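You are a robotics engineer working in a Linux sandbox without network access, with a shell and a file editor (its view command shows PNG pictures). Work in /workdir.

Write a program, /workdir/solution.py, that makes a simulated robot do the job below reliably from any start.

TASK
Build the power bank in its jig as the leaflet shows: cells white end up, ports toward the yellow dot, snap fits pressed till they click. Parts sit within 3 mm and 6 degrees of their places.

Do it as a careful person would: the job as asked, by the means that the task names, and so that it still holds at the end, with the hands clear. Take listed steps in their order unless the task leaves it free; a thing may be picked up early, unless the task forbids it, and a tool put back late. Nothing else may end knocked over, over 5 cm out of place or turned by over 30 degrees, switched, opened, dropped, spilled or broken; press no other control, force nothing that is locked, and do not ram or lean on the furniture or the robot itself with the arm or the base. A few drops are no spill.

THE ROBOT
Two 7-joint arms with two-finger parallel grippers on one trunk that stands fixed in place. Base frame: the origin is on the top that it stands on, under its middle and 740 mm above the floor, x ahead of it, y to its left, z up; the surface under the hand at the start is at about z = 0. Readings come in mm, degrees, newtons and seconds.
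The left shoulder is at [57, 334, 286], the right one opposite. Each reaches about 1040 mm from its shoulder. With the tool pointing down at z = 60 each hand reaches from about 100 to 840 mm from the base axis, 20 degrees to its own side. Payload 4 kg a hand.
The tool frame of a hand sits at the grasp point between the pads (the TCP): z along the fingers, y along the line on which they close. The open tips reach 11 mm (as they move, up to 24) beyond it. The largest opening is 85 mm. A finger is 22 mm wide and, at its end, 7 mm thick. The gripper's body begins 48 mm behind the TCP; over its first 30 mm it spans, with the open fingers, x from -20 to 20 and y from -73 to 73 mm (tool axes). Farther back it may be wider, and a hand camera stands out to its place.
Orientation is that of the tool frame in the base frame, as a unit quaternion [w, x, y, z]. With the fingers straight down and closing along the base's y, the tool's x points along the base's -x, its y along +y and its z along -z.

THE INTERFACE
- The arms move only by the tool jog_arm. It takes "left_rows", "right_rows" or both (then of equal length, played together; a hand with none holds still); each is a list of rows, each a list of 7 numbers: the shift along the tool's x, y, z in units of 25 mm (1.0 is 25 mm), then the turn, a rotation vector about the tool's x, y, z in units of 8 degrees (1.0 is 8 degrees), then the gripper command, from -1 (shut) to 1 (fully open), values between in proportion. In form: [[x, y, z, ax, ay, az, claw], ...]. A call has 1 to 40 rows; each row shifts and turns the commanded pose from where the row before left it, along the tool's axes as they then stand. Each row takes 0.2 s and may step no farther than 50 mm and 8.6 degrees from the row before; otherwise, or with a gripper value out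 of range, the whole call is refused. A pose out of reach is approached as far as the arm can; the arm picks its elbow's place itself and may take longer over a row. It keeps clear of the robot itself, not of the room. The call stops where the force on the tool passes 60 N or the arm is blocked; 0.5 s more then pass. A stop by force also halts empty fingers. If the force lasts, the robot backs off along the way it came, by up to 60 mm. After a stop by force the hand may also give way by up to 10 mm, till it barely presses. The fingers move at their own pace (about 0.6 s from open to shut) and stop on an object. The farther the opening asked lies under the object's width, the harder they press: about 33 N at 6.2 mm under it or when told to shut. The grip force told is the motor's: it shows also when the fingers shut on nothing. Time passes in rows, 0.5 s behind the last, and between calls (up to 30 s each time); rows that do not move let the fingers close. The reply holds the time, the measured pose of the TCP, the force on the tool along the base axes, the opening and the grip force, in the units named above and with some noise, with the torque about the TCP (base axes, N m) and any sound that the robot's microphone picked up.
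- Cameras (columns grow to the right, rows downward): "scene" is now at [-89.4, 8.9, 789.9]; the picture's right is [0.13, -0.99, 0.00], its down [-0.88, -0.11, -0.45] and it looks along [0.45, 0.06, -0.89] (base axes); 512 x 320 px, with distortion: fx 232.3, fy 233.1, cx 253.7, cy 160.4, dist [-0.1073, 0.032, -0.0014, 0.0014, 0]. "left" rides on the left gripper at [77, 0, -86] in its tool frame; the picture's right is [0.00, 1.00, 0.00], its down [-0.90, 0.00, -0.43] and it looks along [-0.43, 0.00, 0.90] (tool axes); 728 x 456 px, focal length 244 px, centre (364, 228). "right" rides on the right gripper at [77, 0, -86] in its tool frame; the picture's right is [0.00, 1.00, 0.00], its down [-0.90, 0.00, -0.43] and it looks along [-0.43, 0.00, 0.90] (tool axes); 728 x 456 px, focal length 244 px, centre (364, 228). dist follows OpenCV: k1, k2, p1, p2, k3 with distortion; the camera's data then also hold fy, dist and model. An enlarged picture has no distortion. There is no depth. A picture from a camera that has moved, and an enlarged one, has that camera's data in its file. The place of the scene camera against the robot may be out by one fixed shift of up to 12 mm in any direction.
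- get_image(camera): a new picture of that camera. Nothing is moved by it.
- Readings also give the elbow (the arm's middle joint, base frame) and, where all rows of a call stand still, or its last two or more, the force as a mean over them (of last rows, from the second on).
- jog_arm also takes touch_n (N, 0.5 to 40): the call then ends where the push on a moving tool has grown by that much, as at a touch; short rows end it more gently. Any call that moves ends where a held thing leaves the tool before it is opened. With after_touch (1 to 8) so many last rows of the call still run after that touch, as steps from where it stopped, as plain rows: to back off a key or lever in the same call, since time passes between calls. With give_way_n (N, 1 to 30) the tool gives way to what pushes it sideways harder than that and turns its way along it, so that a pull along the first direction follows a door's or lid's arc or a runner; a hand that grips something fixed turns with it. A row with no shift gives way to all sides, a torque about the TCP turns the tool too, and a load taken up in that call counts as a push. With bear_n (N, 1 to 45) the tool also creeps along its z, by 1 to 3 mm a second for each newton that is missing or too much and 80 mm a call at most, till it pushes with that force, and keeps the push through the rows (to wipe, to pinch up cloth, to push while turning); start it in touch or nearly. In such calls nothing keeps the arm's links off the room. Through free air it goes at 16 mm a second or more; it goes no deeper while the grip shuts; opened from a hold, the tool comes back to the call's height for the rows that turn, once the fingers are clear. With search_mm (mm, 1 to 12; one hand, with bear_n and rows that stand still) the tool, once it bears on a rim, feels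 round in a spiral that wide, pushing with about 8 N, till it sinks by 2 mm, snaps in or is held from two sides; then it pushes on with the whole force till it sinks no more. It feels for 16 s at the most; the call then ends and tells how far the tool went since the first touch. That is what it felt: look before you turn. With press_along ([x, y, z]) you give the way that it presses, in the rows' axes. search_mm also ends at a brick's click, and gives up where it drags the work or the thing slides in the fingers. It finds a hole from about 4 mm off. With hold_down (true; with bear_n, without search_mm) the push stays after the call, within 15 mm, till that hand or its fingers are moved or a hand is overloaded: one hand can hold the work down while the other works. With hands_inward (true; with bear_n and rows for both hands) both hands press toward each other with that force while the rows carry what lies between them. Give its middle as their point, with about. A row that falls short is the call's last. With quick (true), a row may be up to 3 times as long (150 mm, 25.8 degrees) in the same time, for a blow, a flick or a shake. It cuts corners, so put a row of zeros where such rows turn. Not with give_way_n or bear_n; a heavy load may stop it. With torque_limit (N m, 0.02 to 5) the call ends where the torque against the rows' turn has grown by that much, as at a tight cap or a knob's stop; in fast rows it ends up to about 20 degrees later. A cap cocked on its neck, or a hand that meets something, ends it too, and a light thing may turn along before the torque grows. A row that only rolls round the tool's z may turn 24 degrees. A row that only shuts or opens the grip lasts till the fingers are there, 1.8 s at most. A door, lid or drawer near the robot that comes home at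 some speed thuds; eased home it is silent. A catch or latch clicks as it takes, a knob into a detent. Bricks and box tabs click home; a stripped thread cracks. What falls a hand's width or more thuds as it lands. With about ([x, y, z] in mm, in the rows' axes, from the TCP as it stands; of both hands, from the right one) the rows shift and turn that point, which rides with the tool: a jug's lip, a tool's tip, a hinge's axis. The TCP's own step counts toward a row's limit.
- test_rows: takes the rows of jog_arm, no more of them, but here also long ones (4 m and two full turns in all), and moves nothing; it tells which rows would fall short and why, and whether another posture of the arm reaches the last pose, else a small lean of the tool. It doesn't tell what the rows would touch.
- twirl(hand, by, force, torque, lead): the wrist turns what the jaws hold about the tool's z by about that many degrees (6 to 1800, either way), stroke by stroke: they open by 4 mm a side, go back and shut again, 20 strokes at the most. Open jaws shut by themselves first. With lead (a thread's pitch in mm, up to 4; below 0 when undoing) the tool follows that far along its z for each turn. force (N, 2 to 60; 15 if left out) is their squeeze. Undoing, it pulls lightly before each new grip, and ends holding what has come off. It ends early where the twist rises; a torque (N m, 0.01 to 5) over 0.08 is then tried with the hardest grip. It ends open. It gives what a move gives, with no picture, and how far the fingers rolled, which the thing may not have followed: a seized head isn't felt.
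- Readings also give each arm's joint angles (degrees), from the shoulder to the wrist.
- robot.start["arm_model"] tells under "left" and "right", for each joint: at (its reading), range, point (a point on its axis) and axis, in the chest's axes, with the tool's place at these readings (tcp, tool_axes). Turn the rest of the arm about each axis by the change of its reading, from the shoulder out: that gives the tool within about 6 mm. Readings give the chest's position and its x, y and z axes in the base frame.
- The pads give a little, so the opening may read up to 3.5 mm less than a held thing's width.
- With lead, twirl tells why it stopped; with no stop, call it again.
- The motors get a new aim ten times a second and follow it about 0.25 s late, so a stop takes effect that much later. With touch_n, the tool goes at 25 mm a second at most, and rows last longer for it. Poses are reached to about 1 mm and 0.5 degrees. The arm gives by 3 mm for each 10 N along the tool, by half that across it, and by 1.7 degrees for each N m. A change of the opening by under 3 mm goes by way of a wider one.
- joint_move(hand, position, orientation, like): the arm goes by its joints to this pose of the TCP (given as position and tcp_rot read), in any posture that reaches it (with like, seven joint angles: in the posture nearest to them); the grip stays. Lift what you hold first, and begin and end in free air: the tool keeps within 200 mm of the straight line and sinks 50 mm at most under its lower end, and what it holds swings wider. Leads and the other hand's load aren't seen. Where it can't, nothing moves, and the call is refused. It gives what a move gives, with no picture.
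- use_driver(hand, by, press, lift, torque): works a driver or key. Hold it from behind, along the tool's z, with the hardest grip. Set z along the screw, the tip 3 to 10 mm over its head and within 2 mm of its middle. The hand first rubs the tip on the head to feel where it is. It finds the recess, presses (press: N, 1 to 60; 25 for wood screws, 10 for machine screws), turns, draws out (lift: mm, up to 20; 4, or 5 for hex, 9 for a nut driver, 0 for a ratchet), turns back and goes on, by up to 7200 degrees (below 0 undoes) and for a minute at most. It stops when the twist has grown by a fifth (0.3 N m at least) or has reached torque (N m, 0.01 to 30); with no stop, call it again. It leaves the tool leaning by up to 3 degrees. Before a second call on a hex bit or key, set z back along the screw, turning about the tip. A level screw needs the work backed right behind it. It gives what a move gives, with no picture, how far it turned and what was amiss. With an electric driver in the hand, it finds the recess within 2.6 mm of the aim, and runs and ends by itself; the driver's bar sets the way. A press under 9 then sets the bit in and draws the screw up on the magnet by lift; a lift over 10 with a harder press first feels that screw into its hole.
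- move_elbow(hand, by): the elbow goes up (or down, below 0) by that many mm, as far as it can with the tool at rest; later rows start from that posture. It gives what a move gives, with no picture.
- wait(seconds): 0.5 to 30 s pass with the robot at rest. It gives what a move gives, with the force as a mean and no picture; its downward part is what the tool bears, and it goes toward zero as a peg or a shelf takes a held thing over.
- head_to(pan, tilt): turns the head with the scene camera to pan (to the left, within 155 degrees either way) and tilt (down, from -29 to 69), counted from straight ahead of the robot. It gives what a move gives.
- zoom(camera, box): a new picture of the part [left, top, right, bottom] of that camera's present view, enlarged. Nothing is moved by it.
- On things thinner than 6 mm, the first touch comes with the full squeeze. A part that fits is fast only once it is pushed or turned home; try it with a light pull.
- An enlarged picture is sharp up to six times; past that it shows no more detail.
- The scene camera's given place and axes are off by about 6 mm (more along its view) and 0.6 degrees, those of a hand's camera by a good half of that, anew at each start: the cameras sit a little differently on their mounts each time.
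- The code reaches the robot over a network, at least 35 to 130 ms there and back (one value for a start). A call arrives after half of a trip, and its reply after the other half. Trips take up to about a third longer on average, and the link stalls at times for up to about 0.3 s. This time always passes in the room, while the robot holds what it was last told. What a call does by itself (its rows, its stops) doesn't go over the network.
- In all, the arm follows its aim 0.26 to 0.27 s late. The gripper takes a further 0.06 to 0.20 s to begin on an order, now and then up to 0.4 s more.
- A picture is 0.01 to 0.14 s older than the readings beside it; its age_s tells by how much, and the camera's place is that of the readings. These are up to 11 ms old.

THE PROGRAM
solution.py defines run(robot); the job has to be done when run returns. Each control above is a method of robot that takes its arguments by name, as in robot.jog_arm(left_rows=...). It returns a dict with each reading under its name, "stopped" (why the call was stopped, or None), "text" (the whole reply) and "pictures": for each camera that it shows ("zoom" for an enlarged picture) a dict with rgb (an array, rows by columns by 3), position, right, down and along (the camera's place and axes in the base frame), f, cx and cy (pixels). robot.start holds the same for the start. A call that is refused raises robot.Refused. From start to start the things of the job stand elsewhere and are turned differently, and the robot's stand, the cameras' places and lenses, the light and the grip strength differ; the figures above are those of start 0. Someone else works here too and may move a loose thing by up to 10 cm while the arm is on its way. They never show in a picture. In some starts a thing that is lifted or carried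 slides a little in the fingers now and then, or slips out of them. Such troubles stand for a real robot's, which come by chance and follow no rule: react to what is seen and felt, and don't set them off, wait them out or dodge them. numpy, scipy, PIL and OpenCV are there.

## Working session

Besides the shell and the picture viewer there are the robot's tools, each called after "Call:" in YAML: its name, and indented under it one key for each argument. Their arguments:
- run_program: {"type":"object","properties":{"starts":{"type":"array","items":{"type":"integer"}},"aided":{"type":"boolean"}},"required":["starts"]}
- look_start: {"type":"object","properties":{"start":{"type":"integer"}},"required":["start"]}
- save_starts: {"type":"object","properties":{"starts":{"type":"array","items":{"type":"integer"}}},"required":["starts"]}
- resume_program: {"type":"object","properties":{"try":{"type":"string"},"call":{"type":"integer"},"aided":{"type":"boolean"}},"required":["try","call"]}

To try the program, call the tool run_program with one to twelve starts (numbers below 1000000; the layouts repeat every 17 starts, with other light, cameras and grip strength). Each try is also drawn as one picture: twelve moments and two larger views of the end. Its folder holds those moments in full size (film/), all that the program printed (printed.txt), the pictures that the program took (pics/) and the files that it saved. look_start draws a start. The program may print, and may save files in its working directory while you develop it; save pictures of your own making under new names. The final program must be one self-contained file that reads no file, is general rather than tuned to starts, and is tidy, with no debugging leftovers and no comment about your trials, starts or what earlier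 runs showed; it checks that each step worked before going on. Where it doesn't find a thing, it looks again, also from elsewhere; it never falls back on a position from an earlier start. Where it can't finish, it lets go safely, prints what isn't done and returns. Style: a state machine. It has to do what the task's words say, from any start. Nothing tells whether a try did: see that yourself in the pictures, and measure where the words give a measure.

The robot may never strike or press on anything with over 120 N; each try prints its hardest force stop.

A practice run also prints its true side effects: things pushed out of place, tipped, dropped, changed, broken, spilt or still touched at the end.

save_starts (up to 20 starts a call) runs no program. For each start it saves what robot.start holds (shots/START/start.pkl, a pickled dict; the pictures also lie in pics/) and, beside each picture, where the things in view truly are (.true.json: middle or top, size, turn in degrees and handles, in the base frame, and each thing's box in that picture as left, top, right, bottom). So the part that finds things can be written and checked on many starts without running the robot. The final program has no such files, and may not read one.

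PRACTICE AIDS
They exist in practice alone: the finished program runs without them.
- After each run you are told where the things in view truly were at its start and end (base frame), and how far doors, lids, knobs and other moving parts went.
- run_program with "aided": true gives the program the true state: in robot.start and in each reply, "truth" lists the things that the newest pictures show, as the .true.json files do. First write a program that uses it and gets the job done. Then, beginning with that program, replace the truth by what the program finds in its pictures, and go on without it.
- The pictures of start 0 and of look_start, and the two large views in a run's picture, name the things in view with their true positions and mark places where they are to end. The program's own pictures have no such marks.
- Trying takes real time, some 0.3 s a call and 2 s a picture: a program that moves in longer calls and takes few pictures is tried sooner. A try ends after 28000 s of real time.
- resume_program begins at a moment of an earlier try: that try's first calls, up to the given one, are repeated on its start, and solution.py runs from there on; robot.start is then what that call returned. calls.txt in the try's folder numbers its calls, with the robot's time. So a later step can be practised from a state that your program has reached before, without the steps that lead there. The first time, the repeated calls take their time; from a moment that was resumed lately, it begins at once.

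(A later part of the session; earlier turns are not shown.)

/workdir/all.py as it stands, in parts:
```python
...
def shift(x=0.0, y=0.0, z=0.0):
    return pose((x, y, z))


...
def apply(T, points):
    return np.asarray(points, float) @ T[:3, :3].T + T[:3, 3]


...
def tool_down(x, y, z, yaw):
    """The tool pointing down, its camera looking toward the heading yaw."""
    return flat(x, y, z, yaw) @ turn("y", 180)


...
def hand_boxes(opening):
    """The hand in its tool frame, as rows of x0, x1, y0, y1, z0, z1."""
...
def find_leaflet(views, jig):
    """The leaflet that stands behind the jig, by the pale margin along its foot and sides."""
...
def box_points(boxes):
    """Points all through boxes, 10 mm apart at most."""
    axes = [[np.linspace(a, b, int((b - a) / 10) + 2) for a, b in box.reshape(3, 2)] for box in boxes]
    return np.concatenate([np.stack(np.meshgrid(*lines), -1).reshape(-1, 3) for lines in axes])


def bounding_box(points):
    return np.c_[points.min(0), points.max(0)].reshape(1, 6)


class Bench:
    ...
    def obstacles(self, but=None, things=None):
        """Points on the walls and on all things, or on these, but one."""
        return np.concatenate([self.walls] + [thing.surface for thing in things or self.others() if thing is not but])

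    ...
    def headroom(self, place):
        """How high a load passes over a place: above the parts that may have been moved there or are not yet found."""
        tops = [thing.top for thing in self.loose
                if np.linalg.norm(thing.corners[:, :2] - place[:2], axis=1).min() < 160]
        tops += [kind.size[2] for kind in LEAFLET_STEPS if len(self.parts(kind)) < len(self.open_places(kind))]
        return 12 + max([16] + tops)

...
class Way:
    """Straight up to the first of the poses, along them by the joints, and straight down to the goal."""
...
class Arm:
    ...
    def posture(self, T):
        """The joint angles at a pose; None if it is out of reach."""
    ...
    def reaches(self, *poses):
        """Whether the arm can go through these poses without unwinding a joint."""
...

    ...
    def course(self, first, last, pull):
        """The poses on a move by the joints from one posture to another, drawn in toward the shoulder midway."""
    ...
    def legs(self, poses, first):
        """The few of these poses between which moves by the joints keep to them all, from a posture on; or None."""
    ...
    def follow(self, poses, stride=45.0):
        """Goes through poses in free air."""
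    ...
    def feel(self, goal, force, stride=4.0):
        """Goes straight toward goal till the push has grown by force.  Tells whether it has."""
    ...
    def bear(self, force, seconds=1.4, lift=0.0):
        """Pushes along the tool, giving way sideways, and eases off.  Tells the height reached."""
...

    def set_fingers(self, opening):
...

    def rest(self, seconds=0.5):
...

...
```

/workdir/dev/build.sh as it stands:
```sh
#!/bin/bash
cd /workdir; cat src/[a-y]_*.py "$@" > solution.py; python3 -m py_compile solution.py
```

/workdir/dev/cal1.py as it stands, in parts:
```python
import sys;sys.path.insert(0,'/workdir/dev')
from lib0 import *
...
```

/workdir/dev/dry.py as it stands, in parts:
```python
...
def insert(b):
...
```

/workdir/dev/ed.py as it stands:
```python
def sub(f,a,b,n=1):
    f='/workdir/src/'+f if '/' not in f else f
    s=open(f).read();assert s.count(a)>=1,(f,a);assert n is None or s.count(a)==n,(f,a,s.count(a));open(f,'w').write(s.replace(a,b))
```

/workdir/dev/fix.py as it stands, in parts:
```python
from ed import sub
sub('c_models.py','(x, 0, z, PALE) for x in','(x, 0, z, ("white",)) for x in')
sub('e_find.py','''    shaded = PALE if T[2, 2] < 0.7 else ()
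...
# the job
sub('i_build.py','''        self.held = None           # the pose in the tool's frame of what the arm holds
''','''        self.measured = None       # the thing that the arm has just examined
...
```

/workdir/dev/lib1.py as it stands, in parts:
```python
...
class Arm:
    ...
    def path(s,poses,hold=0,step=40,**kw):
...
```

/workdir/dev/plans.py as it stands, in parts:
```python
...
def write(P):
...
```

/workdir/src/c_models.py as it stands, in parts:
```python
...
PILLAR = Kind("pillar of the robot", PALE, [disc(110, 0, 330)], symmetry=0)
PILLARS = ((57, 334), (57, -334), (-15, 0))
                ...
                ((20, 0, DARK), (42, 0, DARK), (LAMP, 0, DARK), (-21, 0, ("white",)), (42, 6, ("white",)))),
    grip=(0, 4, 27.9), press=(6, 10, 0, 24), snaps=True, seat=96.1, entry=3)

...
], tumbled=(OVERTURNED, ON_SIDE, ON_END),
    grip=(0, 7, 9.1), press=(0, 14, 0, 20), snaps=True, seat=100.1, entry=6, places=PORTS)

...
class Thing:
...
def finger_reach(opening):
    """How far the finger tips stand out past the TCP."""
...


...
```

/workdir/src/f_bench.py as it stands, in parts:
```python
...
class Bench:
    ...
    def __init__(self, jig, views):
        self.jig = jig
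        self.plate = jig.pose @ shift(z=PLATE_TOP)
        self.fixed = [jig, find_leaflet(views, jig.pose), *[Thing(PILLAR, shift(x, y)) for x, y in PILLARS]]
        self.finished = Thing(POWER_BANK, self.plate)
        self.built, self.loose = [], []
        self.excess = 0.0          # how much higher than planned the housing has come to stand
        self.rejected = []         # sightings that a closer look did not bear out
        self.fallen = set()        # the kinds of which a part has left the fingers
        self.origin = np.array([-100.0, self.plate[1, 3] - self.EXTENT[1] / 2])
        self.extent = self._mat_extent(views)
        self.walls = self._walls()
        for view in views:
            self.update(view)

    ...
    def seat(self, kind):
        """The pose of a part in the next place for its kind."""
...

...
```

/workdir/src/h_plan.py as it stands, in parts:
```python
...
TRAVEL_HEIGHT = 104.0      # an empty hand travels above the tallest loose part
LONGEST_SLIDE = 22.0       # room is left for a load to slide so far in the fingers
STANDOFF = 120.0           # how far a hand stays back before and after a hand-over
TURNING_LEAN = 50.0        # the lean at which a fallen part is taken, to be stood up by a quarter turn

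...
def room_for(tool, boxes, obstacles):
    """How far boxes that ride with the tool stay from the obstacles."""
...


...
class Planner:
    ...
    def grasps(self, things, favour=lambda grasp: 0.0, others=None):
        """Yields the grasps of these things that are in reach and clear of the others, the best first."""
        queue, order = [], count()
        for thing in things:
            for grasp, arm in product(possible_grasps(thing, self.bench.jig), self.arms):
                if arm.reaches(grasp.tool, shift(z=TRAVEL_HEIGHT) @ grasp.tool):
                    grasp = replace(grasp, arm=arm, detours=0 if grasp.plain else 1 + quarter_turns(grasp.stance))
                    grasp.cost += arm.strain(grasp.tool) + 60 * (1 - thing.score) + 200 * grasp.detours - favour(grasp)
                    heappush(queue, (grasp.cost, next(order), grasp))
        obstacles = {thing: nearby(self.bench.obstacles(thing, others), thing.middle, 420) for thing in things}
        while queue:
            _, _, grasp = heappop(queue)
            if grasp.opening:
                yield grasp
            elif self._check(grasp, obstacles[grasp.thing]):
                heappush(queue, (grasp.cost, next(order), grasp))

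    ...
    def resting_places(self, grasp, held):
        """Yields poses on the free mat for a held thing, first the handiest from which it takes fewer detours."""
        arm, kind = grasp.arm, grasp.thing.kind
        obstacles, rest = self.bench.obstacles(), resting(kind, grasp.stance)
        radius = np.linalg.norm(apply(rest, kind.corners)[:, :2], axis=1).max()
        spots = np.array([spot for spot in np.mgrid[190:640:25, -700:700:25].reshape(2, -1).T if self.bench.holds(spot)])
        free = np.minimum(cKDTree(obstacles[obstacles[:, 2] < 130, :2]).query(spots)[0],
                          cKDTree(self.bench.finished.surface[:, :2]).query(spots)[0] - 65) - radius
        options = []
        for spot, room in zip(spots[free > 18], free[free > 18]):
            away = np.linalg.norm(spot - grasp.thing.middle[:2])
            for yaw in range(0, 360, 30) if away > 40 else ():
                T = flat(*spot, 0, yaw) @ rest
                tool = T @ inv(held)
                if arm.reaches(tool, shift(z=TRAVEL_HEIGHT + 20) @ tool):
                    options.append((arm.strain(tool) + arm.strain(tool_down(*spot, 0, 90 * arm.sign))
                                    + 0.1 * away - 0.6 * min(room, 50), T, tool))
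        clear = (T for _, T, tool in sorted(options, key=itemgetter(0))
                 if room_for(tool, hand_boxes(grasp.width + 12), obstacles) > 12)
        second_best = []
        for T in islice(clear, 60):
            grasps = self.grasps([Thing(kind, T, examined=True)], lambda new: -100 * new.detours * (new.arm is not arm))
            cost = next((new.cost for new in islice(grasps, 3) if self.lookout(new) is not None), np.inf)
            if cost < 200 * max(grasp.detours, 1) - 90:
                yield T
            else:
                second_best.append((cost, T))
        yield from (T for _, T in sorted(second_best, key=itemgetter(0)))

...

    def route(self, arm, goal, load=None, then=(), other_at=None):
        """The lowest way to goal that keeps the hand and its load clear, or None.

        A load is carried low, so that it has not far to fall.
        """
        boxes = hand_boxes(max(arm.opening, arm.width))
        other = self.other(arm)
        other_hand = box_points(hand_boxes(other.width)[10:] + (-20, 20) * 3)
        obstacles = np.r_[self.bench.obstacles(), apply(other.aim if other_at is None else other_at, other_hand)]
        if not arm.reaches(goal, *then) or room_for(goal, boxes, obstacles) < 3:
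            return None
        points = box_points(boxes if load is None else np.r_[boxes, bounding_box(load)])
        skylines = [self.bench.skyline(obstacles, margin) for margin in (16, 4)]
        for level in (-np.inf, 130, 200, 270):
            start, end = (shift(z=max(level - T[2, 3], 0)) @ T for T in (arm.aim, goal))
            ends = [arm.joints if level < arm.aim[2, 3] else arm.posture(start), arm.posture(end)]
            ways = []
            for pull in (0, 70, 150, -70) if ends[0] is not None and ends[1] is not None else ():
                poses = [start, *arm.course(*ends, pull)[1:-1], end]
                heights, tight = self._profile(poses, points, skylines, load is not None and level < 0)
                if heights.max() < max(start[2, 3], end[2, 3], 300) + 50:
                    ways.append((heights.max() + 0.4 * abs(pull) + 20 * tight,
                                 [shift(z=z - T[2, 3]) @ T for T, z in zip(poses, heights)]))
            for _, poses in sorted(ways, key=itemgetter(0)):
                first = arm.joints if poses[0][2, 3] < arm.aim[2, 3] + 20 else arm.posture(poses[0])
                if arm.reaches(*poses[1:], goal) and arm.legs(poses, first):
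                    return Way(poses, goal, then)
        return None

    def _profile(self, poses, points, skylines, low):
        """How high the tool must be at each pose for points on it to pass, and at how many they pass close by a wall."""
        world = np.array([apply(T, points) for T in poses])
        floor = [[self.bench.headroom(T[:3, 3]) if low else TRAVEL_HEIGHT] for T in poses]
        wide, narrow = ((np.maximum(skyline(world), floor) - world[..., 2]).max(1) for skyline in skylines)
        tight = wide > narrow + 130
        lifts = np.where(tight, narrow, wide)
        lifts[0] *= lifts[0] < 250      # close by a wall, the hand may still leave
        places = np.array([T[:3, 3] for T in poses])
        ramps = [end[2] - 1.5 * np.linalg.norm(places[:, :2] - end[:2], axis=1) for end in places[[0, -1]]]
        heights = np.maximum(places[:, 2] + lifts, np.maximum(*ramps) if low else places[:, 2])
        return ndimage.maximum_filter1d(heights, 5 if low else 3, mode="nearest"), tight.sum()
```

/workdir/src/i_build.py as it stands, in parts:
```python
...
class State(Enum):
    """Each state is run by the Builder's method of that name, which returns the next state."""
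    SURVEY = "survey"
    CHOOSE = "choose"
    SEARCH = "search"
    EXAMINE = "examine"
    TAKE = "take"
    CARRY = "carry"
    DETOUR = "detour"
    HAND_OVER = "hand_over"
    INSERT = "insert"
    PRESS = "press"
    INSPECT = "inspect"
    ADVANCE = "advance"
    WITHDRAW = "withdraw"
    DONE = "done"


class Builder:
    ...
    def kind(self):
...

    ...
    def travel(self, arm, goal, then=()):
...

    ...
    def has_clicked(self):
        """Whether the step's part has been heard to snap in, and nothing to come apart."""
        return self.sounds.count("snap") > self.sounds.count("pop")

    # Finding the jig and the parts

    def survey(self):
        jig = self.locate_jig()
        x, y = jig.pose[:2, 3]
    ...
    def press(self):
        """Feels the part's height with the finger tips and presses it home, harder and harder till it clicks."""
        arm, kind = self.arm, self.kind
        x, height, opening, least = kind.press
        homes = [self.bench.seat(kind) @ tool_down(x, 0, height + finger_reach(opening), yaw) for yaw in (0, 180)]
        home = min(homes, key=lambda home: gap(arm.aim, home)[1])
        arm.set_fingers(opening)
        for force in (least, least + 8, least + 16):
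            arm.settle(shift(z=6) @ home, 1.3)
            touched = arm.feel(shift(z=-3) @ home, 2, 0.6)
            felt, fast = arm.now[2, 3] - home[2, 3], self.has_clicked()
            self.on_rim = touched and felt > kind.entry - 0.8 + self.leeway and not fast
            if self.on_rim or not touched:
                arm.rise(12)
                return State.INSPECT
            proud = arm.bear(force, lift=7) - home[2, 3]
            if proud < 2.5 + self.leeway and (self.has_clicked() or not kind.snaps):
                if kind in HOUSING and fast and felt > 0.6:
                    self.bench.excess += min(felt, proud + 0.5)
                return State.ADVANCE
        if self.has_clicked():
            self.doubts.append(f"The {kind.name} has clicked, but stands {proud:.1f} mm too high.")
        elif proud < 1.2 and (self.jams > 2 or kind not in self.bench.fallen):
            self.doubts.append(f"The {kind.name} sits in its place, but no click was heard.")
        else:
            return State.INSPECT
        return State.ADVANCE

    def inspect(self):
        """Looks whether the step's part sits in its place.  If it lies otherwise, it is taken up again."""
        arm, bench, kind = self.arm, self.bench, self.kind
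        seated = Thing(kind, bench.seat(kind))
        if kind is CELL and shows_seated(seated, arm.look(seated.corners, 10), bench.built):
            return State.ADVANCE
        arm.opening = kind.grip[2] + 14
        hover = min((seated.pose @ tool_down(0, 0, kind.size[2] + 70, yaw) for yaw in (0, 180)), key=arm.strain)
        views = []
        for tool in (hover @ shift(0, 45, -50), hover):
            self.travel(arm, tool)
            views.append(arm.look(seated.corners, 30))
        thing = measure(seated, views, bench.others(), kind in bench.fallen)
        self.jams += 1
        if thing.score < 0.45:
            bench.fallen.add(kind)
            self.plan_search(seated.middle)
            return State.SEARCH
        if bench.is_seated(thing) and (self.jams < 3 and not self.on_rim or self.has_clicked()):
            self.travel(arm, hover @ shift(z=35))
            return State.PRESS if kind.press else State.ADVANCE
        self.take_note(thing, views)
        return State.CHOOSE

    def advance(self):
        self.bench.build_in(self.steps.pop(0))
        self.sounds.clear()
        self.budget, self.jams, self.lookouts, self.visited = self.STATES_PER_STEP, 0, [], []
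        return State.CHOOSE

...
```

View /workdir/runs/033_start115/film.png

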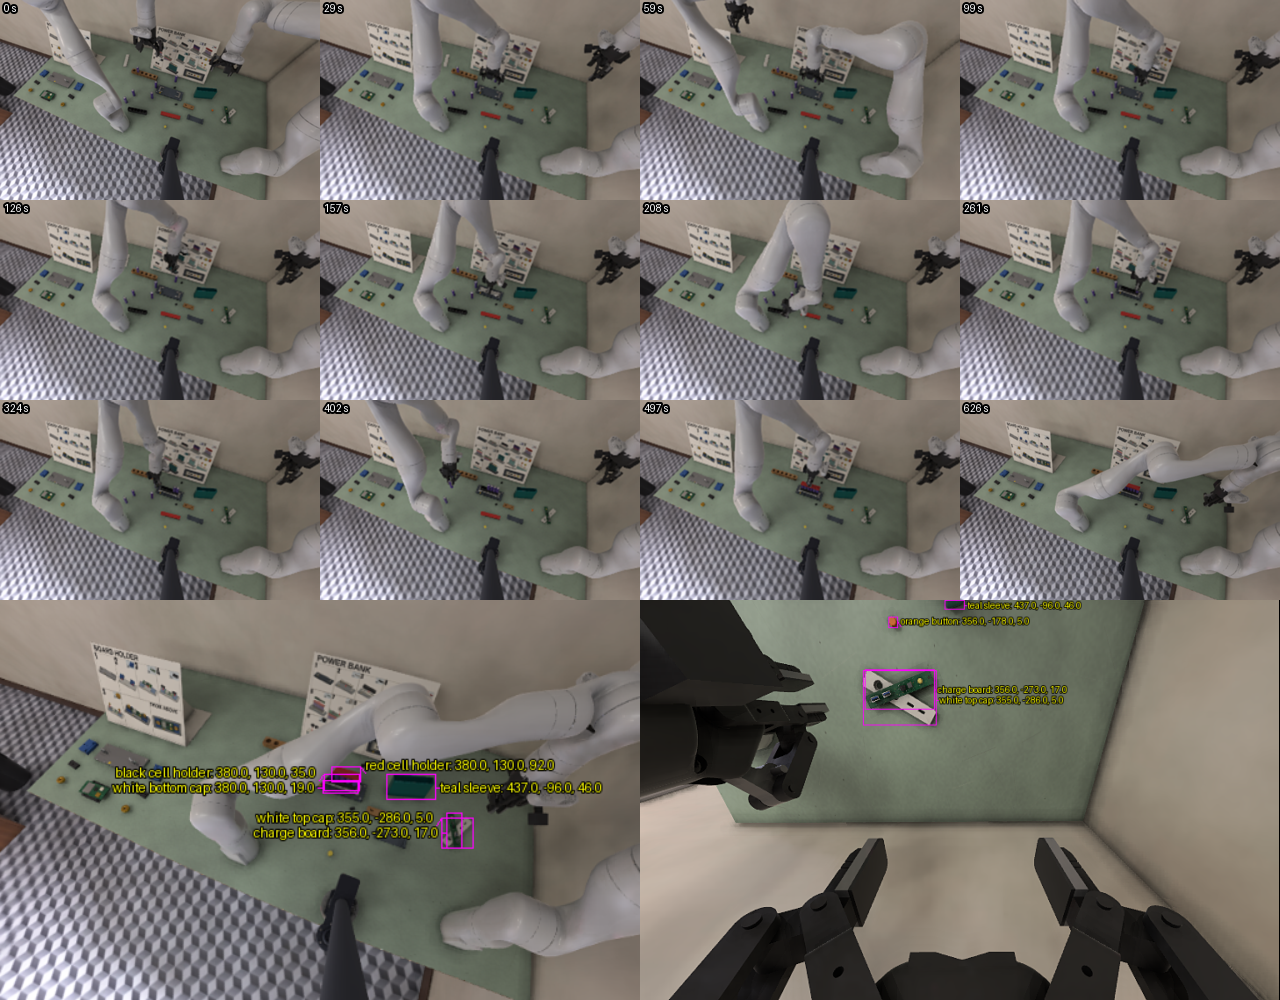

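```bash
cd /workdir; cp -r src dev/src_v7; cat dev/dry.py; grep -n "skyline\|\.walls\|obstacles(" src/*.py
```

```text
"""offline dry run: fake robot and perception, real planner and state machine"""
import os
os.environ['OMP_NUM_THREADS']=os.environ['OPENBLAS_NUM_THREADS']='1'
import dv as G
from r import *
import time,traceback
cv2.setNumThreads(1)
LAY=pickle.load(open('lay.pkl','rb'));START=pickle.load(open('/workdir/shots/0/start.pkl','rb'))
LIM=np.array([175,126,175,145,175,117,175])
def th(t): return '%s %s yaw %.0f tilt %.0f' % (t.kind.name, t.middle.round(), heading(t.kind.lengthwise(t.pose)), np.degrees(np.arccos(np.clip(t.pose[2, 2], -1, 1))))
def links(a,q):
    A,B,C,D=(q*a.senses)[:4];E=a.shoulder+apply(turn('z',A)@turn('y',B),[0,a.sign*11.8,421]);T=a.tool_at(q);W=a.wrist(T)+a.shoulder
    return np.r_[np.linspace(a.shoulder,E,12)[3:],np.linspace(E,W,10),np.linspace(W,apply(T,[0,0,-100]),6)]
class FV:
    def __init__(s,arm,points,margin):
        s.tool=arm.now;s.cam=s.tool@CAMERA_MOUNT;s.eye=s.cam[:3,3];s.n=0
        l=apply(inv(s.cam),points);d=np.maximum(l[:,2:],30);p=l[:,:2]/d*CAMERA_F+np.divide(CAMERA_SIZE,2);pad=margin/d*CAMERA_F
        lo,hi=(p-pad).min(0),(p+pad).max(0);half=np.clip(max((hi-lo)/CAMERA_SIZE),1/6,1)*np.divide(CAMERA_SIZE,2);m=np.clip((lo+hi)/2,half,CAMERA_SIZE-half);s.lo,s.hi=m-half,m+half;s.hand=hand_prisms(arm.width)
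    def sees(s,t):
        l=apply(inv(s.cam),t.corners)
        if l[:,2].min()<20: return False
        p=l[:,:2]/l[:,2:]*CAMERA_F+np.divide(CAMERA_SIZE,2);ok=np.all((p>s.lo)&(p<s.hi),1)
        for h in s.hand: ok&=~h.hides(apply(inv(s.tool),t.corners),CAMERA_MOUNT[:3,3],0)
        return ok.mean()>.5 and t.hidden_share(s.eye,[o for o in W.all() if o is not t])<.6
class World:
    class Refused(Exception): pass
    def all(s): return s.fixed+s.built+s.loose
    def note(s,*a):
        s.log.append('%5.0f '%s.t+' '.join(map(str,a)))
    def event(s,k,*a):
        if k not in s.events or s.verbose: s.note('!!',k,*a)
        s.events.add(k)
    def reply(s,stopped=None,heard=None):
        r={'time':s.t,'stopped':stopped,'heard':heard,'text':'every row is in reach'}
        for a in s.arms:
            T=s.T[a];x,y,z,w=Rotation.from_matrix(T[:3,:3]).as_quat();q=s.q[a]
            r.update({a.side+'_position':T[:3,3].copy(),a.side+'_tcp_rot':[w,x,y,z],a.side+'_joint angles':q.copy(),a.side+'_gripper_width':s.w[a],a.side+'_elbow':links(a,q)[9]})
        return r
    def load(s,a): return next((t for t,h in s.held.items() if a in h),None)
    def check(s,a,T,q,kind):
        t=s.load(a);b=next(x for x in s.arms if x is not a)
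        if t: t.pose=T@s.held[t][a]
        hand=hand_boxes(s.w[a]);P=T[:3,3]
        for o in s.all():
            if o is t or o in s.held or (o.kind is not LEAFLET and np.linalg.norm(o.middle[:2]-P[:2])>450): continue
            if room_for(T,hand,o.surface)<.3 and s.state not in('insert','press') and not (s.state in('take','detour') and (o is s.b.grasp.thing or o.overlaps(s.b.grasp.thing) and o.kind is s.b.grasp.thing.kind or o is s.last)): s.event('hand-'+('part' if o in s.loose else o.kind.name[:7]),kind,s.state,a.side,P.round(),th(o))
            if t and s.state not in('insert',) and kind=='joint' and room_for(t.pose,bounding_box(t.kind.corners),o.surface)<.3: s.event('load-hit',s.state,P.round(),th(o))
        pts=apply(T,box_corners(hand));L=links(a,q);ah,ri,le=s.extent
        if pts[:,2].min()<-.5: s.event('hand-mat',kind,s.state,P.round())
        if pts[:,0].max()>ah or pts[:,1].min()<ri or L[:,0].max()>ah-45 or L[:,1].min()<ri+45: s.event('wall',kind,s.state,a.side,P.round())
        if cKDTree(L).query(s.fixed[1].surface)[0].min()<50: s.event('link-leaflet',kind,s.state,P.round())
        if L[:,2].min()<110 and any(cKDTree(L).query(o.surface)[0].min()<50 for o in s.built+s.loose if o not in s.held) or L[:,2].min()<48: s.event('link-low',kind,s.state,P.round())
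        d=np.linalg.norm(L[:,:2]-(-15,0),axis=1).min()
        if d<100: s.event('pole',kind,s.state,a.side,P.round(),round(d))
        d=cKDTree(np.r_[L,pts]).query(links(b,s.q[b]))[0].min()
        if d<95 and s.state!='hand_over': s.event('arms',kind,s.state,a.side,P.round(),round(d))
        if (abs(q)>LIM).any(): s.event('limit',kind,s.state,a.side,q.round())
    def joint_move(s,hand,position,orientation,like):
        a=s.arm[hand];w,x,y,z=orientation;T=pose(position,Rotation.from_quat([x,y,z,w]).as_matrix());q=s.q[a];p=np.array(like)
        if gap(a.tool_at(p),T)[0]>1: p=dls(a,p,T)
        for qq in np.linspace(q,p,int(abs(p-q).max()/5)+2)[1:]: s.check(a,a.tool_at(qq),qq,'joint')
        s.t+=.6+abs(p-q).max()/20;s.q[a],s.T[a]=p,T;s.check(a,T,p,'joint');return s.reply()
    def jog_arm(s,left_rows=None,right_rows=None,touch_n=None,**k):
        a=s.arms[left_rows is None];rows=left_rows or right_rows;T,q=s.T[a],s.q[a];stopped=None
        s.fingers(a,(rows[0][6]+1)*42.5);t=s.load(a)
        for r in rows:
            N=T@twist(np.array(r[:6])*([25]*3+[8]*3));s.t+=.2
            if touch_n and t and apply(N@s.held[t][a],t.kind.corners)[:,2].min()<-.5: stopped='as much as was asked';break
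            T=N
            if gap(a.tool_at(q),T)[0]>12 or r is rows[-1]: q=dls(a,q,T,25);s.check(a,T,q,'jog')
        s.T[a],s.q[a]=T,q;s.t+=.6
        if t: t.pose=T@s.held[t][a]
        return s.reply(stopped)
    def fingers(s,a,opening):
        t=s.load(a);T=s.T[a]
        if t and opening>s.w[a]+1:
            del s.held[t][a];s.w[a]=opening;s.last=t
            if not s.held[t]:
                del s.held[t]
                if s.state!='insert': s.land(t)
        elif not t:
            if opening<1 and s.state in('take','hand_over'):
                for o in s.loose:
                    p=apply(inv(T),o.surface);p=p[(abs(p[:,0])<11)&(p[:,2]<24)&(p[:,2]>-14)&(abs(p[:,1])<s.w[a]/2)]
                    if len(p):
                        w=s.b.grasp.width if s.state=='take' else o.kind.size[1]
                        s.held.setdefault(o,{})[a]=inv(T)@o.pose;s.w[a]=w-.3;return
            s.w[a]=opening
    def land(s,t):
        if t.level>3: s.event('let fall',th(t))
        best=max((UPRIGHT,*t.kind.tumbled,*[inv(x) for x in t.kind.tumbled]),key=lambda R:R[2,:3]@t.pose[2,:3])
        if not t.kind.symmetry and abs(t.pose[2,2])<.5: up=t.pose[2,:3]*(1,1,0);up/=np.linalg.norm(up)
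        else: up=best[2,:3]
        R=pose(axes=Rotation.align_vectors([0,0,1],t.pose[:3,:3]@up)[0].as_matrix())@pose(axes=t.pose[:3,:3]);t.pose=shift(*t.middle[:2])@resting(t.kind,R)
        s.note('lies',th(t))
    def test_rows(s,**k): return {'text':'every row is in reach'}
    def wait(s,seconds): s.t+=seconds;return s.reply()
    def move_elbow(s,hand,by):
        a=s.arm[hand];p=a.posture(s.T[a]);s.t+=2
        if p is not None: s.q[a]=p
        return s.reply()
def noisy(t,d,score,ex=False):
    m=shift(*t.middle);return Thing(t.kind,m@flat(*W.rng.normal(0,d,2),0,W.rng.normal(0,d))@inv(m)@t.pose,score,ex)
def twin(t,r=16): return min((o for o in W.loose if o.kind is t.kind and np.linalg.norm(o.middle-t.middle)<r),key=lambda o:np.linalg.norm(o.middle-t.middle),default=None)
def look(arm,points=None,margin=10.,box=None): arm.rest();return FV(arm,points,margin)
Arm.look=look
def update(B,v):
    for t in list(B.loose):
        if not twin(t) and v.sees(t): B.loose.remove(t)
    for t in W.loose:
        if t not in W.held and t.kind in LEAFLET_STEPS and B.open_places(t.kind) and B.holds(t.middle) and v.sees(t) and not any(o.kind is t.kind and o.overlaps(t) for o in B.loose): B._note(noisy(t,1.,.85))
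Bench.update=update
def fmeasure(t,views,others,fallen=False):
    o=twin(t)
    if o and not any(v.sees(o) for v in views) and CURB[0]==t: W.event('blind',th(t))
    return noisy(o,.3,.85,True) if o else Thing(t.kind,t.pose,.2,True)
CURB=[None]
G.measure=fmeasure;G.bare_share=lambda t,v:0. if twin(t) else 1.;G.shows_seated=lambda *a:True
G.measure_held=lambda kind,held,v:Fit(W.held[W.load(W.b.arm)][W.b.arm],.9,100)
def insert(b):
    arm,kind=b.arm,b.kind;tool=b.seat@inv(b.held);t=W.load(arm);arm.settle(shift(z=max(arm.aim[2,3]-tool[2,3],0))@tool);arm.follow([tool],12);b.let_go();arm.rise(kind.size[2]+10 if kind is not CELL else 70)
    if not b.bench.is_seated(t): W.event('not seated',th(t))
    W.loose.remove(t);W.built.append(t);return State.ADVANCE
Builder.insert=insert
def wrapstate(name):
    old=getattr(Builder,name)
    def new(b):
        W.state=name;W.count[name]=W.count.get(name,0)+1;c=time.process_time();r=old(b);g=b.grasp
        W.note(name,'->',r.name,'cpu %.1f'%(time.process_time()-c),(g.arm.side,th(g.thing),'yaw %.0f lean %.0f w %.0f det %d cost %.0f'%(tool_yaw(g.tool),np.degrees(np.arcsin(g.tool[2,0])),g.width,g.detours,g.cost)) if name=='choose' and r in(State.EXAMINE,State.TAKE) else '')
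        return r
    setattr(Builder,name,new)
for st in State:
    if st is not State.DONE: wrapstate(st.value)
G.print=lambda *a:W.note('PRINT',*a)
def free_pose(kind,tilt,centre,spread_,gapmin,others,B,rng,yaw=None):
    for n in range(400):
        r=spread_*np.sqrt(rng.uniform())*(1+n/100);ang=rng.uniform(0,6.28);p=centre[:2]+r*np.array([np.cos(ang),np.sin(ang)])
        t=Thing(kind,flat(*p,0,rng.uniform(0,360) if yaw is None else yaw)@resting(kind,tilt))
        if not B.holds(t.middle) or t.corners[:,0].min()<10 or t.corners[:,0].max()>B.extent[0]-40: continue
        l=others[1]
        if abs(apply(inv(l.pose),t.corners)[:,1]).min()<215 and apply(inv(l.pose),t.corners)[:,0].max()>-gapmin: continue
        if all(t.distance_to(o)>gapmin for o in others if np.linalg.norm(o.middle[:2]-p)<330): return t
def scenario(seed,mode,verbose=False):
    """mode: moved / fallen / full"""
    global W
    rng=np.random.default_rng(seed);W=World();W.rng=rng;W.verbose=verbose;W.t=0;W.log=[];W.events=set();W.held={};W.count={};W.last=None;W.start=START;W.state=''
    dump,extent,n=LAY[seed%17];ts=things(dump);jig=ts[0];W.extent=jig.middle[[0,1,1]]+(365,-666,660)
    B=Bench.__new__(Bench);G.find_leaflet=lambda *a:ts[1];Bench._mat_extent=lambda *a:W.extent+rng.uniform(-15,5,3)*(1,-1,1);B.__init__(jig,[])
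    b=W.b=Builder(W);b.bench=B;b.planner=Planner(B,b.arms);W.arms=b.arms;W.arm={a.side:a for a in b.arms};W.fixed=list(B.fixed)
    B.loose=[t for t in ts[5:]];keep=B.likely_parts()+[t for t in B.loose if t.kind in FIXTURES];W.loose=[]
    for t in sorted(keep,key=lambda t:t.kind not in FIXTURES):
        if t.kind in FIXTURES or t.score>.7 and all(t.distance_to(o)>3 for o in W.fixed+W.loose if o.kind not in FIXTURES): W.loose.append(Thing(t.kind,t.pose))
    for kind in LEAFLET_STEPS:
        while sum(t.kind is kind for t in W.loose)<len(kind.places): W.loose.append(free_pose(kind,UPRIGHT,jig.middle+(-60,-150,0),200,15,W.fixed+W.loose,B,rng))
    for k,t in enumerate(W.loose):
        if t.kind in (BOARD,CELL,STOPPER) and any(o.kind in FIXTURES and t.distance_to(o)<3 for o in W.loose): t.pose=shift(z={BOARD:12,CELL:4,STOPPER:4}[t.kind]-t.level)@t.pose
    B.loose=[];k=0 if mode=='full' else int(rng.choice([0,1,2,4,7,8,9,10,11,12,13,14,15,16] if isinstance(mode,str) else mode[1]))
    mode=mode if isinstance(mode,str) else mode[0]
    if mode=='fallen' and k==11: k=15
    for kind in b.steps[:k]:
        W.loose.remove(next(t for t in W.loose if t.kind is kind));B.build_in(kind)
    b.steps=b.steps[k:];W.built=list(B.built);kind=b.kind
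    for t in list(W.loose):     # what the first steps would have cleared away from the stack
        if k>1 and t.kind in LEAFLET_STEPS and (t.distance_to(jig)<3 or t.kind in LATE_PARTS and t.distance_to(B.finished)<55):
            W.loose.remove(t);W.loose.append(free_pose(t.kind,UPRIGHT,jig.middle+(-150,0,0),200,30,W.all()+[Thing(JIG,jig.pose@shift(0,y)) for y in(-40,40)],B,rng))
    B.loose=[noisy(t,1.2,.9) for t in W.loose];W.T,W.q,W.w={},{},{}
    for a in b.arms: T=b.planner.station(a);W.T[a],W.q[a],W.w[a]=T,a.posture(T),30.;a.aim=T;a.opening=30.
    b.arms[0].readings.update(W.reply());b.arm=b.arms[0];t=None
    if mode!='full':
        old=[t for t in W.loose if t.kind is kind][-1];W.loose.remove(old);seen=next(o for o in B.loose if o.kind is kind and o.overlaps(old))
        if mode=='moved': t=free_pose(kind,UPRIGHT,old.middle,100,6,W.all(),B,rng)
        else:
            tilts=(UPRIGHT,)+kind.tumbled if kind.long else kind.tumbled+(ON_END,);u=rng.uniform()
            t=free_pose(kind,tilts[rng.integers(len(tilts))],u*old.middle+(1-u)*jig.middle,70,2,W.all(),B,rng);B.fallen.add(kind)
        W.loose.append(t);B.loose.remove(seen)
        for o in [o for o in W.loose if o.kind is kind and o is not t]:    # the others of its kind are built in first
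            W.loose.remove(o);B.loose=[x for x in B.loose if x.kind is not kind];B.build_in(kind);W.built=list(B.built);b.steps.pop(0)
        B.loose.append(noisy(t,1.2,.8));b.steps=b.steps[:1];W.what=th(t);W.note('layout',seed%17,'jig',jig.middle.round(),W.what,'near',[(o.kind.name,round(t.distance_to(o))) for o in W.all() if o is not t and t.distance_to(o)<25])
    else: W.what='full'
    b.STATES_PER_STEP=b.budget=45;Builder.survey=lambda b:State.CHOOSE;c=time.process_time()
    try: b.run()
    except Exception: W.note(traceback.format_exc());W.events.add('CRASH')
    W.ok=not b.steps;W.cpu=time.process_time()-c
    return W
if __name__=='__main__':
    mode=sys.argv[1] if ':' not in sys.argv[1] else (sys.argv[1].split(':')[0],eval(sys.argv[1].split(':')[1]));seeds=eval(sys.argv[2])
    for seed in [seeds] if isinstance(seeds,int) else seeds:
        w=scenario(seed,mode,isinstance(seeds,int));tr=[l for l in w.log if 'PRINT' in l and 'built' not in l]
        sys.stdout.write('%d %s %s t=%.0f cpu=%.0f ex %d det %d ho %d se %d tr %d %s\n'%(seed,'ok' if w.ok else 'FAIL',w.what,w.t,w.cpu,*[w.count.get(k,0) for k in('examine','detour','hand_over','search')],len(tr),sorted(w.events) or ''));sys.stdout.flush()
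        if isinstance(seeds,int): sys.stdout.write('\n'.join(w.log)+'\n')
src/f_bench.py:42:        self.walls = self._walls()
src/f_bench.py:87:    def obstacles(self, but=None, things=None):
src/f_bench.py:89:        return np.concatenate([self.walls] + [thing.surface for thing in things or self.others() if thing is not but])
src/f_bench.py:91:    def skyline(self, obstacles, margin):
src/h_plan.py:130:            if self.bench.has_floor(place) and not len(nearby(self.bench.walls, place, 130)):
src/h_plan.py:160:        obstacles = {thing: nearby(self.bench.obstacles(thing, others), thing.middle, 420) for thing in things}
src/h_plan.py:193:        hand, obstacles = hand_boxes(grasp.opening), self.bench.obstacles()
src/h_plan.py:221:        obstacles, rest = self.bench.obstacles(), resting(kind, grasp.stance)
src/h_plan.py:272:        obstacles = np.r_[self.bench.obstacles(), apply(other.aim if other_at is None else other_at, other_hand)]
src/h_plan.py:276:        skylines = [self.bench.skyline(obstacles, margin) for margin in (16, 4)]
src/h_plan.py:283:                heights, tight = self._profile(poses, points, skylines, load is not None and level < 0)
src/h_plan.py:293:    def _profile(self, poses, points, skylines, low):
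src/h_plan.py:297:        wide, narrow = ((np.maximum(skyline(world), floor) - world[..., 2]).max(1) for skyline in skylines)
```

```bash
cd /workdir/dev; (timeout 1500 python3 dry.py moved "range(0,150)" > /tmp/base_moved.txt 2>&1 &) ; (timeout 1500 python3 dry.py fallen "range(0,60)" > /tmp/base_fallen.txt 2>&1 &) ; sleep 15; cat > /tmp/e1.py <<'E'
import sys; sys.path.insert(0,'/workdir/dev')
from ed import sub
import re
f='/workdir/src/h_plan.py'; s=open(f).read()
i=s.index('    def route(self, arm, goal')
s=s[:i]+'''    def route(self, arm, goal, load=None, then=(), other_at=None):
        """The lowest way to goal that keeps the hand and its load clear, or None.

        It leads over the things on the mat, and past the walls, the leaflet and the other hand.
        A load is carried low, so that it has not far to fall.
        """
        boxes, other = hand_boxes(max(arm.opening, arm.width)), self.other(arm)
        other_hand = apply(other.aim if other_at is None else other_at, box_points(hand_boxes(other.width) + (-20, 20) * 3))
        if not arm.reaches(goal, *then) or room_for(goal, boxes, np.r_[self.bench.obstacles(), other_hand]) < 3:
            return None
        boxes = boxes if load is None else np.r_[boxes, bounding_box(load)]
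        points, skyline = box_points(boxes), self.bench.skyline()
        tall = np.r_[self.bench.walls, self.bench.leaflet.surface, other_hand]
        at_ends = min(room_for(T, boxes, tall) for T in (arm.aim, goal))
        best, most_room = None, min(6, at_ends / 2)
        for level in (-np.inf, 130, 200, 270):
            start, end = (shift(z=max(level - T[2, 3], 0)) @ T for T in (arm.aim, goal))
            ends = [arm.joints if level < arm.aim[2, 3] else arm.posture(start), arm.posture(end)]
            ways = []
            for pull in (0, 70, 150, -70) if ends[0] is not None and ends[1] is not None else ():
                poses = self._lifted([start, *arm.course(*ends, pull)[1:-1], end], points, skyline,
                                     load is not None and level < 0)
                height = max(T[2, 3] for T in poses)
                if height < max(start[2, 3], end[2, 3], 300) + 50:
                    rooms = np.array([room_for(T, boxes, tall) for T in poses])
                    ways.append((height + 0.4 * abs(pull) + 20 * (rooms < 16).sum(), rooms.min(), poses))
            for _, room, poses in sorted(ways, key=itemgetter(0)):
                first = arm.joints if poses[0][2, 3] < arm.aim[2, 3] + 20 else arm.posture(poses[0])
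                if room >= most_room and arm.reaches(*poses[1:], goal) and arm.legs(poses, first):
                    best, most_room = Way(poses, goal, then), room + 1
                    if room > min(16, at_ends - 1):
                        return best
        return best

    def _lifted(self, poses, points, skyline, low):
        """The poses, each as high as it must be for points on the tool to pass."""
        world = np.array([apply(T, points) for T in poses])
        floor = [[self.bench.headroom(T[:3, 3]) if low else TRAVEL_HEIGHT] for T in poses]
        lifts = (np.maximum(skyline(world), floor) - world[..., 2]).max(1)
        places = np.array([T[:3, 3] for T in poses])
        ramps = [end[2] - 1.5 * np.linalg.norm(places[:, :2] - end[:2], axis=1) for end in places[[0, -1]]]
        heights = np.maximum(places[:, 2] + lifts, np.maximum(*ramps) if low else places[:, 2])
        heights = ndimage.maximum_filter1d(heights, 5 if low else 3, mode="nearest")
        return [shift(z=z - T[2, 3]) @ T for T, z in zip(poses, heights)]
'''
open('/tmp/h_plan_new.py','w').write(s)
E
python3 /tmp/e1.py; sleep 240; cat /tmp/base_moved.txt | wc -l; cat /tmp/base_fallen.txt | wc -l
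```

```text
126
23
```

```bash
cd /workdir; cp /tmp/h_plan_new.py src/h_plan.py; cat > /tmp/e2.py <<'E'
import sys; sys.path.insert(0,'/workdir/dev')
from ed import sub
sub('f_bench.py','''        self.fixed = [jig, find_leaflet(views, jig.pose), *[Thing(PILLAR, shift(x, y)) for x, y in PILLARS]]
''','''        self.leaflet = find_leaflet(views, jig.pose)
        self.fixed = [jig, self.leaflet, *[Thing(PILLAR, shift(x, y)) for x, y in PILLARS]]
''')
sub('f_bench.py','''    def skyline(self, obstacles, margin):
        """A function that tells how high points must be to pass over the obstacles within a margin of them."""
        grid = self.FINE_GRID
''','''    def skyline(self, margin=16):
        """A function that tells how high points must be to pass over the jig and the parts within a margin of them."""
        grid = self.FINE_GRID
        obstacles = np.concatenate([thing.surface for thing in [self.jig] + self.built + self.loose])
''')
sub('h_plan.py','''LONGEST_SLIDE = 22.0       # room is left for a load to slide so far in the fingers
''','''LONGEST_SLIDE = 22.0       # room is left for a load to slide so far in the fingers
LOAD_LIFT = shift(z=TRAVEL_HEIGHT + LONGEST_SLIDE + 8)
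''')
sub('h_plan.py','arm.reaches(grasp.tool, shift(z=TRAVEL_HEIGHT) @ grasp.tool)','arm.reaches(grasp.tool, LOAD_LIFT @ grasp.tool)')
sub('h_plan.py','arm.reaches(tool, shift(z=TRAVEL_HEIGHT + 20) @ tool)','arm.reaches(tool, LOAD_LIFT @ tool)')

# snaps
sub('c_models.py','grip=(0, 4, 27.9), press=(6, 10, 0, 24)','grip=(0, 4, 27.9), press=(6, 10, 0, 20)')
sub('c_models.py','grip=(0, 7, 9.1), press=(0, 14, 0, 20)','grip=(0, 7, 9.1), press=(0, 14, 0, 12)')
sub('i_build.py','''    INSPECT = "inspect"
''','''    REFASTEN = "refasten"
    INSPECT = "inspect"
''')
sub('i_build.py','''        return self.sounds.count("snap") > self.sounds.count("pop")
''','''        return self.sounds.count("snap") > self.sounds.count("pop")

    def has_popped(self):
        """Whether a snap fit has been heard to come apart, and not to snap in again."""
        return "pop" in self.sounds and self.sounds.count("snap") - self.sounds.count("pop") < self.kind.snaps
''')
sub('i_build.py','''        for force in (least, least + 8, least + 16):
''','''        for force in (least, least + 3, least + 8, least + 16):
''')
sub('i_build.py','''            proud = arm.bear(force, lift=7) - home[2, 3]
''','''            proud = arm.bear(min(force, 12) if fast and felt < 2 else force, lift=7) - home[2, 3]
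            if self.has_popped():
                return State.REFASTEN
''')
sub('i_build.py','''    def inspect(self):
''','''    def refasten(self):
        """Gently takes hold of the snap fits built in before, the newest first, till the loose one clicks again."""
        arm, built = self.arm, self.bench.built
        newest = Thing(self.kind, self.bench.seat(self.kind))
        obstacles, heard = np.r_[self.bench.obstacles(), newest.surface], len(self.sounds)
        for thing in [thing for thing in reversed(built) if thing.kind.snaps]:
            x, tips, width = thing.kind.grip
            height = tips + 17 * (thing.kind.size[2] > 20) + finger_reach(width)
            tool = min((thing.pose @ tool_down(x, 0, height, yaw) for yaw in (0, 180)), key=arm.strain)
            if "snap" not in self.sounds[heard:] and room_for(tool, hand_boxes(width + 4), obstacles) > 1:
                over = shift(z=max(other.top for other in built + [newest]) + 40 - tool[2, 3]) @ tool
                arm.opening = width + 12
                self.travel(arm, over, (tool,))
                if not arm.feel(tool, 3):
                    arm.set_fingers(width - 1.5)
                    arm.rest()
                    arm.set_fingers(width + 12)
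                arm.follow([over], 20)
        if "snap" not in self.sounds[heard:]:
            self.sounds.remove("pop")
            self.doubts.append(f"A snap fit came apart while the {self.kind.name} was built in.")
        return State.PRESS if self.kind.press else State.ADVANCE

    def inspect(self):
''')
sub('i_build.py','''    def advance(self):
''','''    def advance(self):
        if self.has_popped() and self.budget > 0:
            return State.REFASTEN
''')
E
python3 /tmp/e2.py; dev/build.sh dev/log.py; cat /tmp/base_moved.txt | grep -v " ok .* tr 0 $"; cat /tmp/base_fallen.txt | grep -v " ok .* tr 0 $"
```

```text
64 ok bottom cap [629. 534.   7.] yaw -175 tilt 0 t=79 cpu=10 ex 4 det 1 ho 0 se 0 tr 0 ['hand-part']
67 ok button [ 255. -264.    4.] yaw -13 tilt 0 t=30 cpu=1 ex 1 det 0 ho 0 se 0 tr 0 ['arms']
93 ok dust stopper [304. -60.   7.] yaw -104 tilt 0 t=31 cpu=1 ex 1 det 0 ho 0 se 0 tr 0 ['arms']
102 ok dust stopper [ 198. -205.    7.] yaw -80 tilt 0 t=34 cpu=1 ex 1 det 0 ho 0 se 0 tr 0 ['arms']
7 ok torch lens [ 322. -300.    8.] yaw -43 tilt 90 t=94 cpu=5 ex 3 det 2 ho 0 se 0 tr 0 ['hand-mat']
8 FAIL dust stopper [ 330. -113.    7.] yaw 43 tilt 180 t=218 cpu=48 ex 8 det 7 ho 0 se 0 tr 0 
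10 ok torch reflector [ 272. -187.    7.] yaw -132 tilt 90 t=91 cpu=7 ex 3 det 2 ho 0 se 0 tr 0 ['hand-mat']
12 ok button [190.  27.   6.] yaw 175 tilt 90 t=102 cpu=6 ex 3 det 2 ho 0 se 0 tr 0 ['hand-mat']
13 ok dust stopper [165. 117.   7.] yaw 45 tilt 180 t=135 cpu=11 ex 4 det 3 ho 0 se 0 tr 0 ['arms']
14 ok button [ 353. -247.    6.] yaw -28 tilt 90 t=97 cpu=7 ex 3 det 2 ho 0 se 0 tr 0 ['hand-mat']
18 ok torch reflector [433.  -6.   7.] yaw -24 tilt 90 t=96 cpu=7 ex 3 det 2 ho 0 se 0 tr 0 ['hand-mat']
19 ok dust stopper [228. 102.   8.] yaw 158 tilt 90 t=109 cpu=12 ex 3 det 2 ho 0 se 0 tr 0 ['pole']
20 ok torch lens [431.  25.   8.] yaw 75 tilt 90 t=139 cpu=11 ex 4 det 3 ho 0 se 0 tr 0 ['hand-mat']
21 ok dust stopper [333. -40.   5.] yaw -156 tilt 90 t=75 cpu=4 ex 2 det 1 ho 0 se 0 tr 0 ['pole']
24 ok torch lens [ 323. -294.    8.] yaw 73 tilt 90 t=94 cpu=5 ex 3 det 2 ho 0 se 0 tr 0 ['hand-mat']
25 ok torch reflector [281. -49.   6.] yaw 74 tilt 180 t=110 cpu=7 ex 3 det 2 ho 0 se 0 tr 0 ['hand-mat']
```

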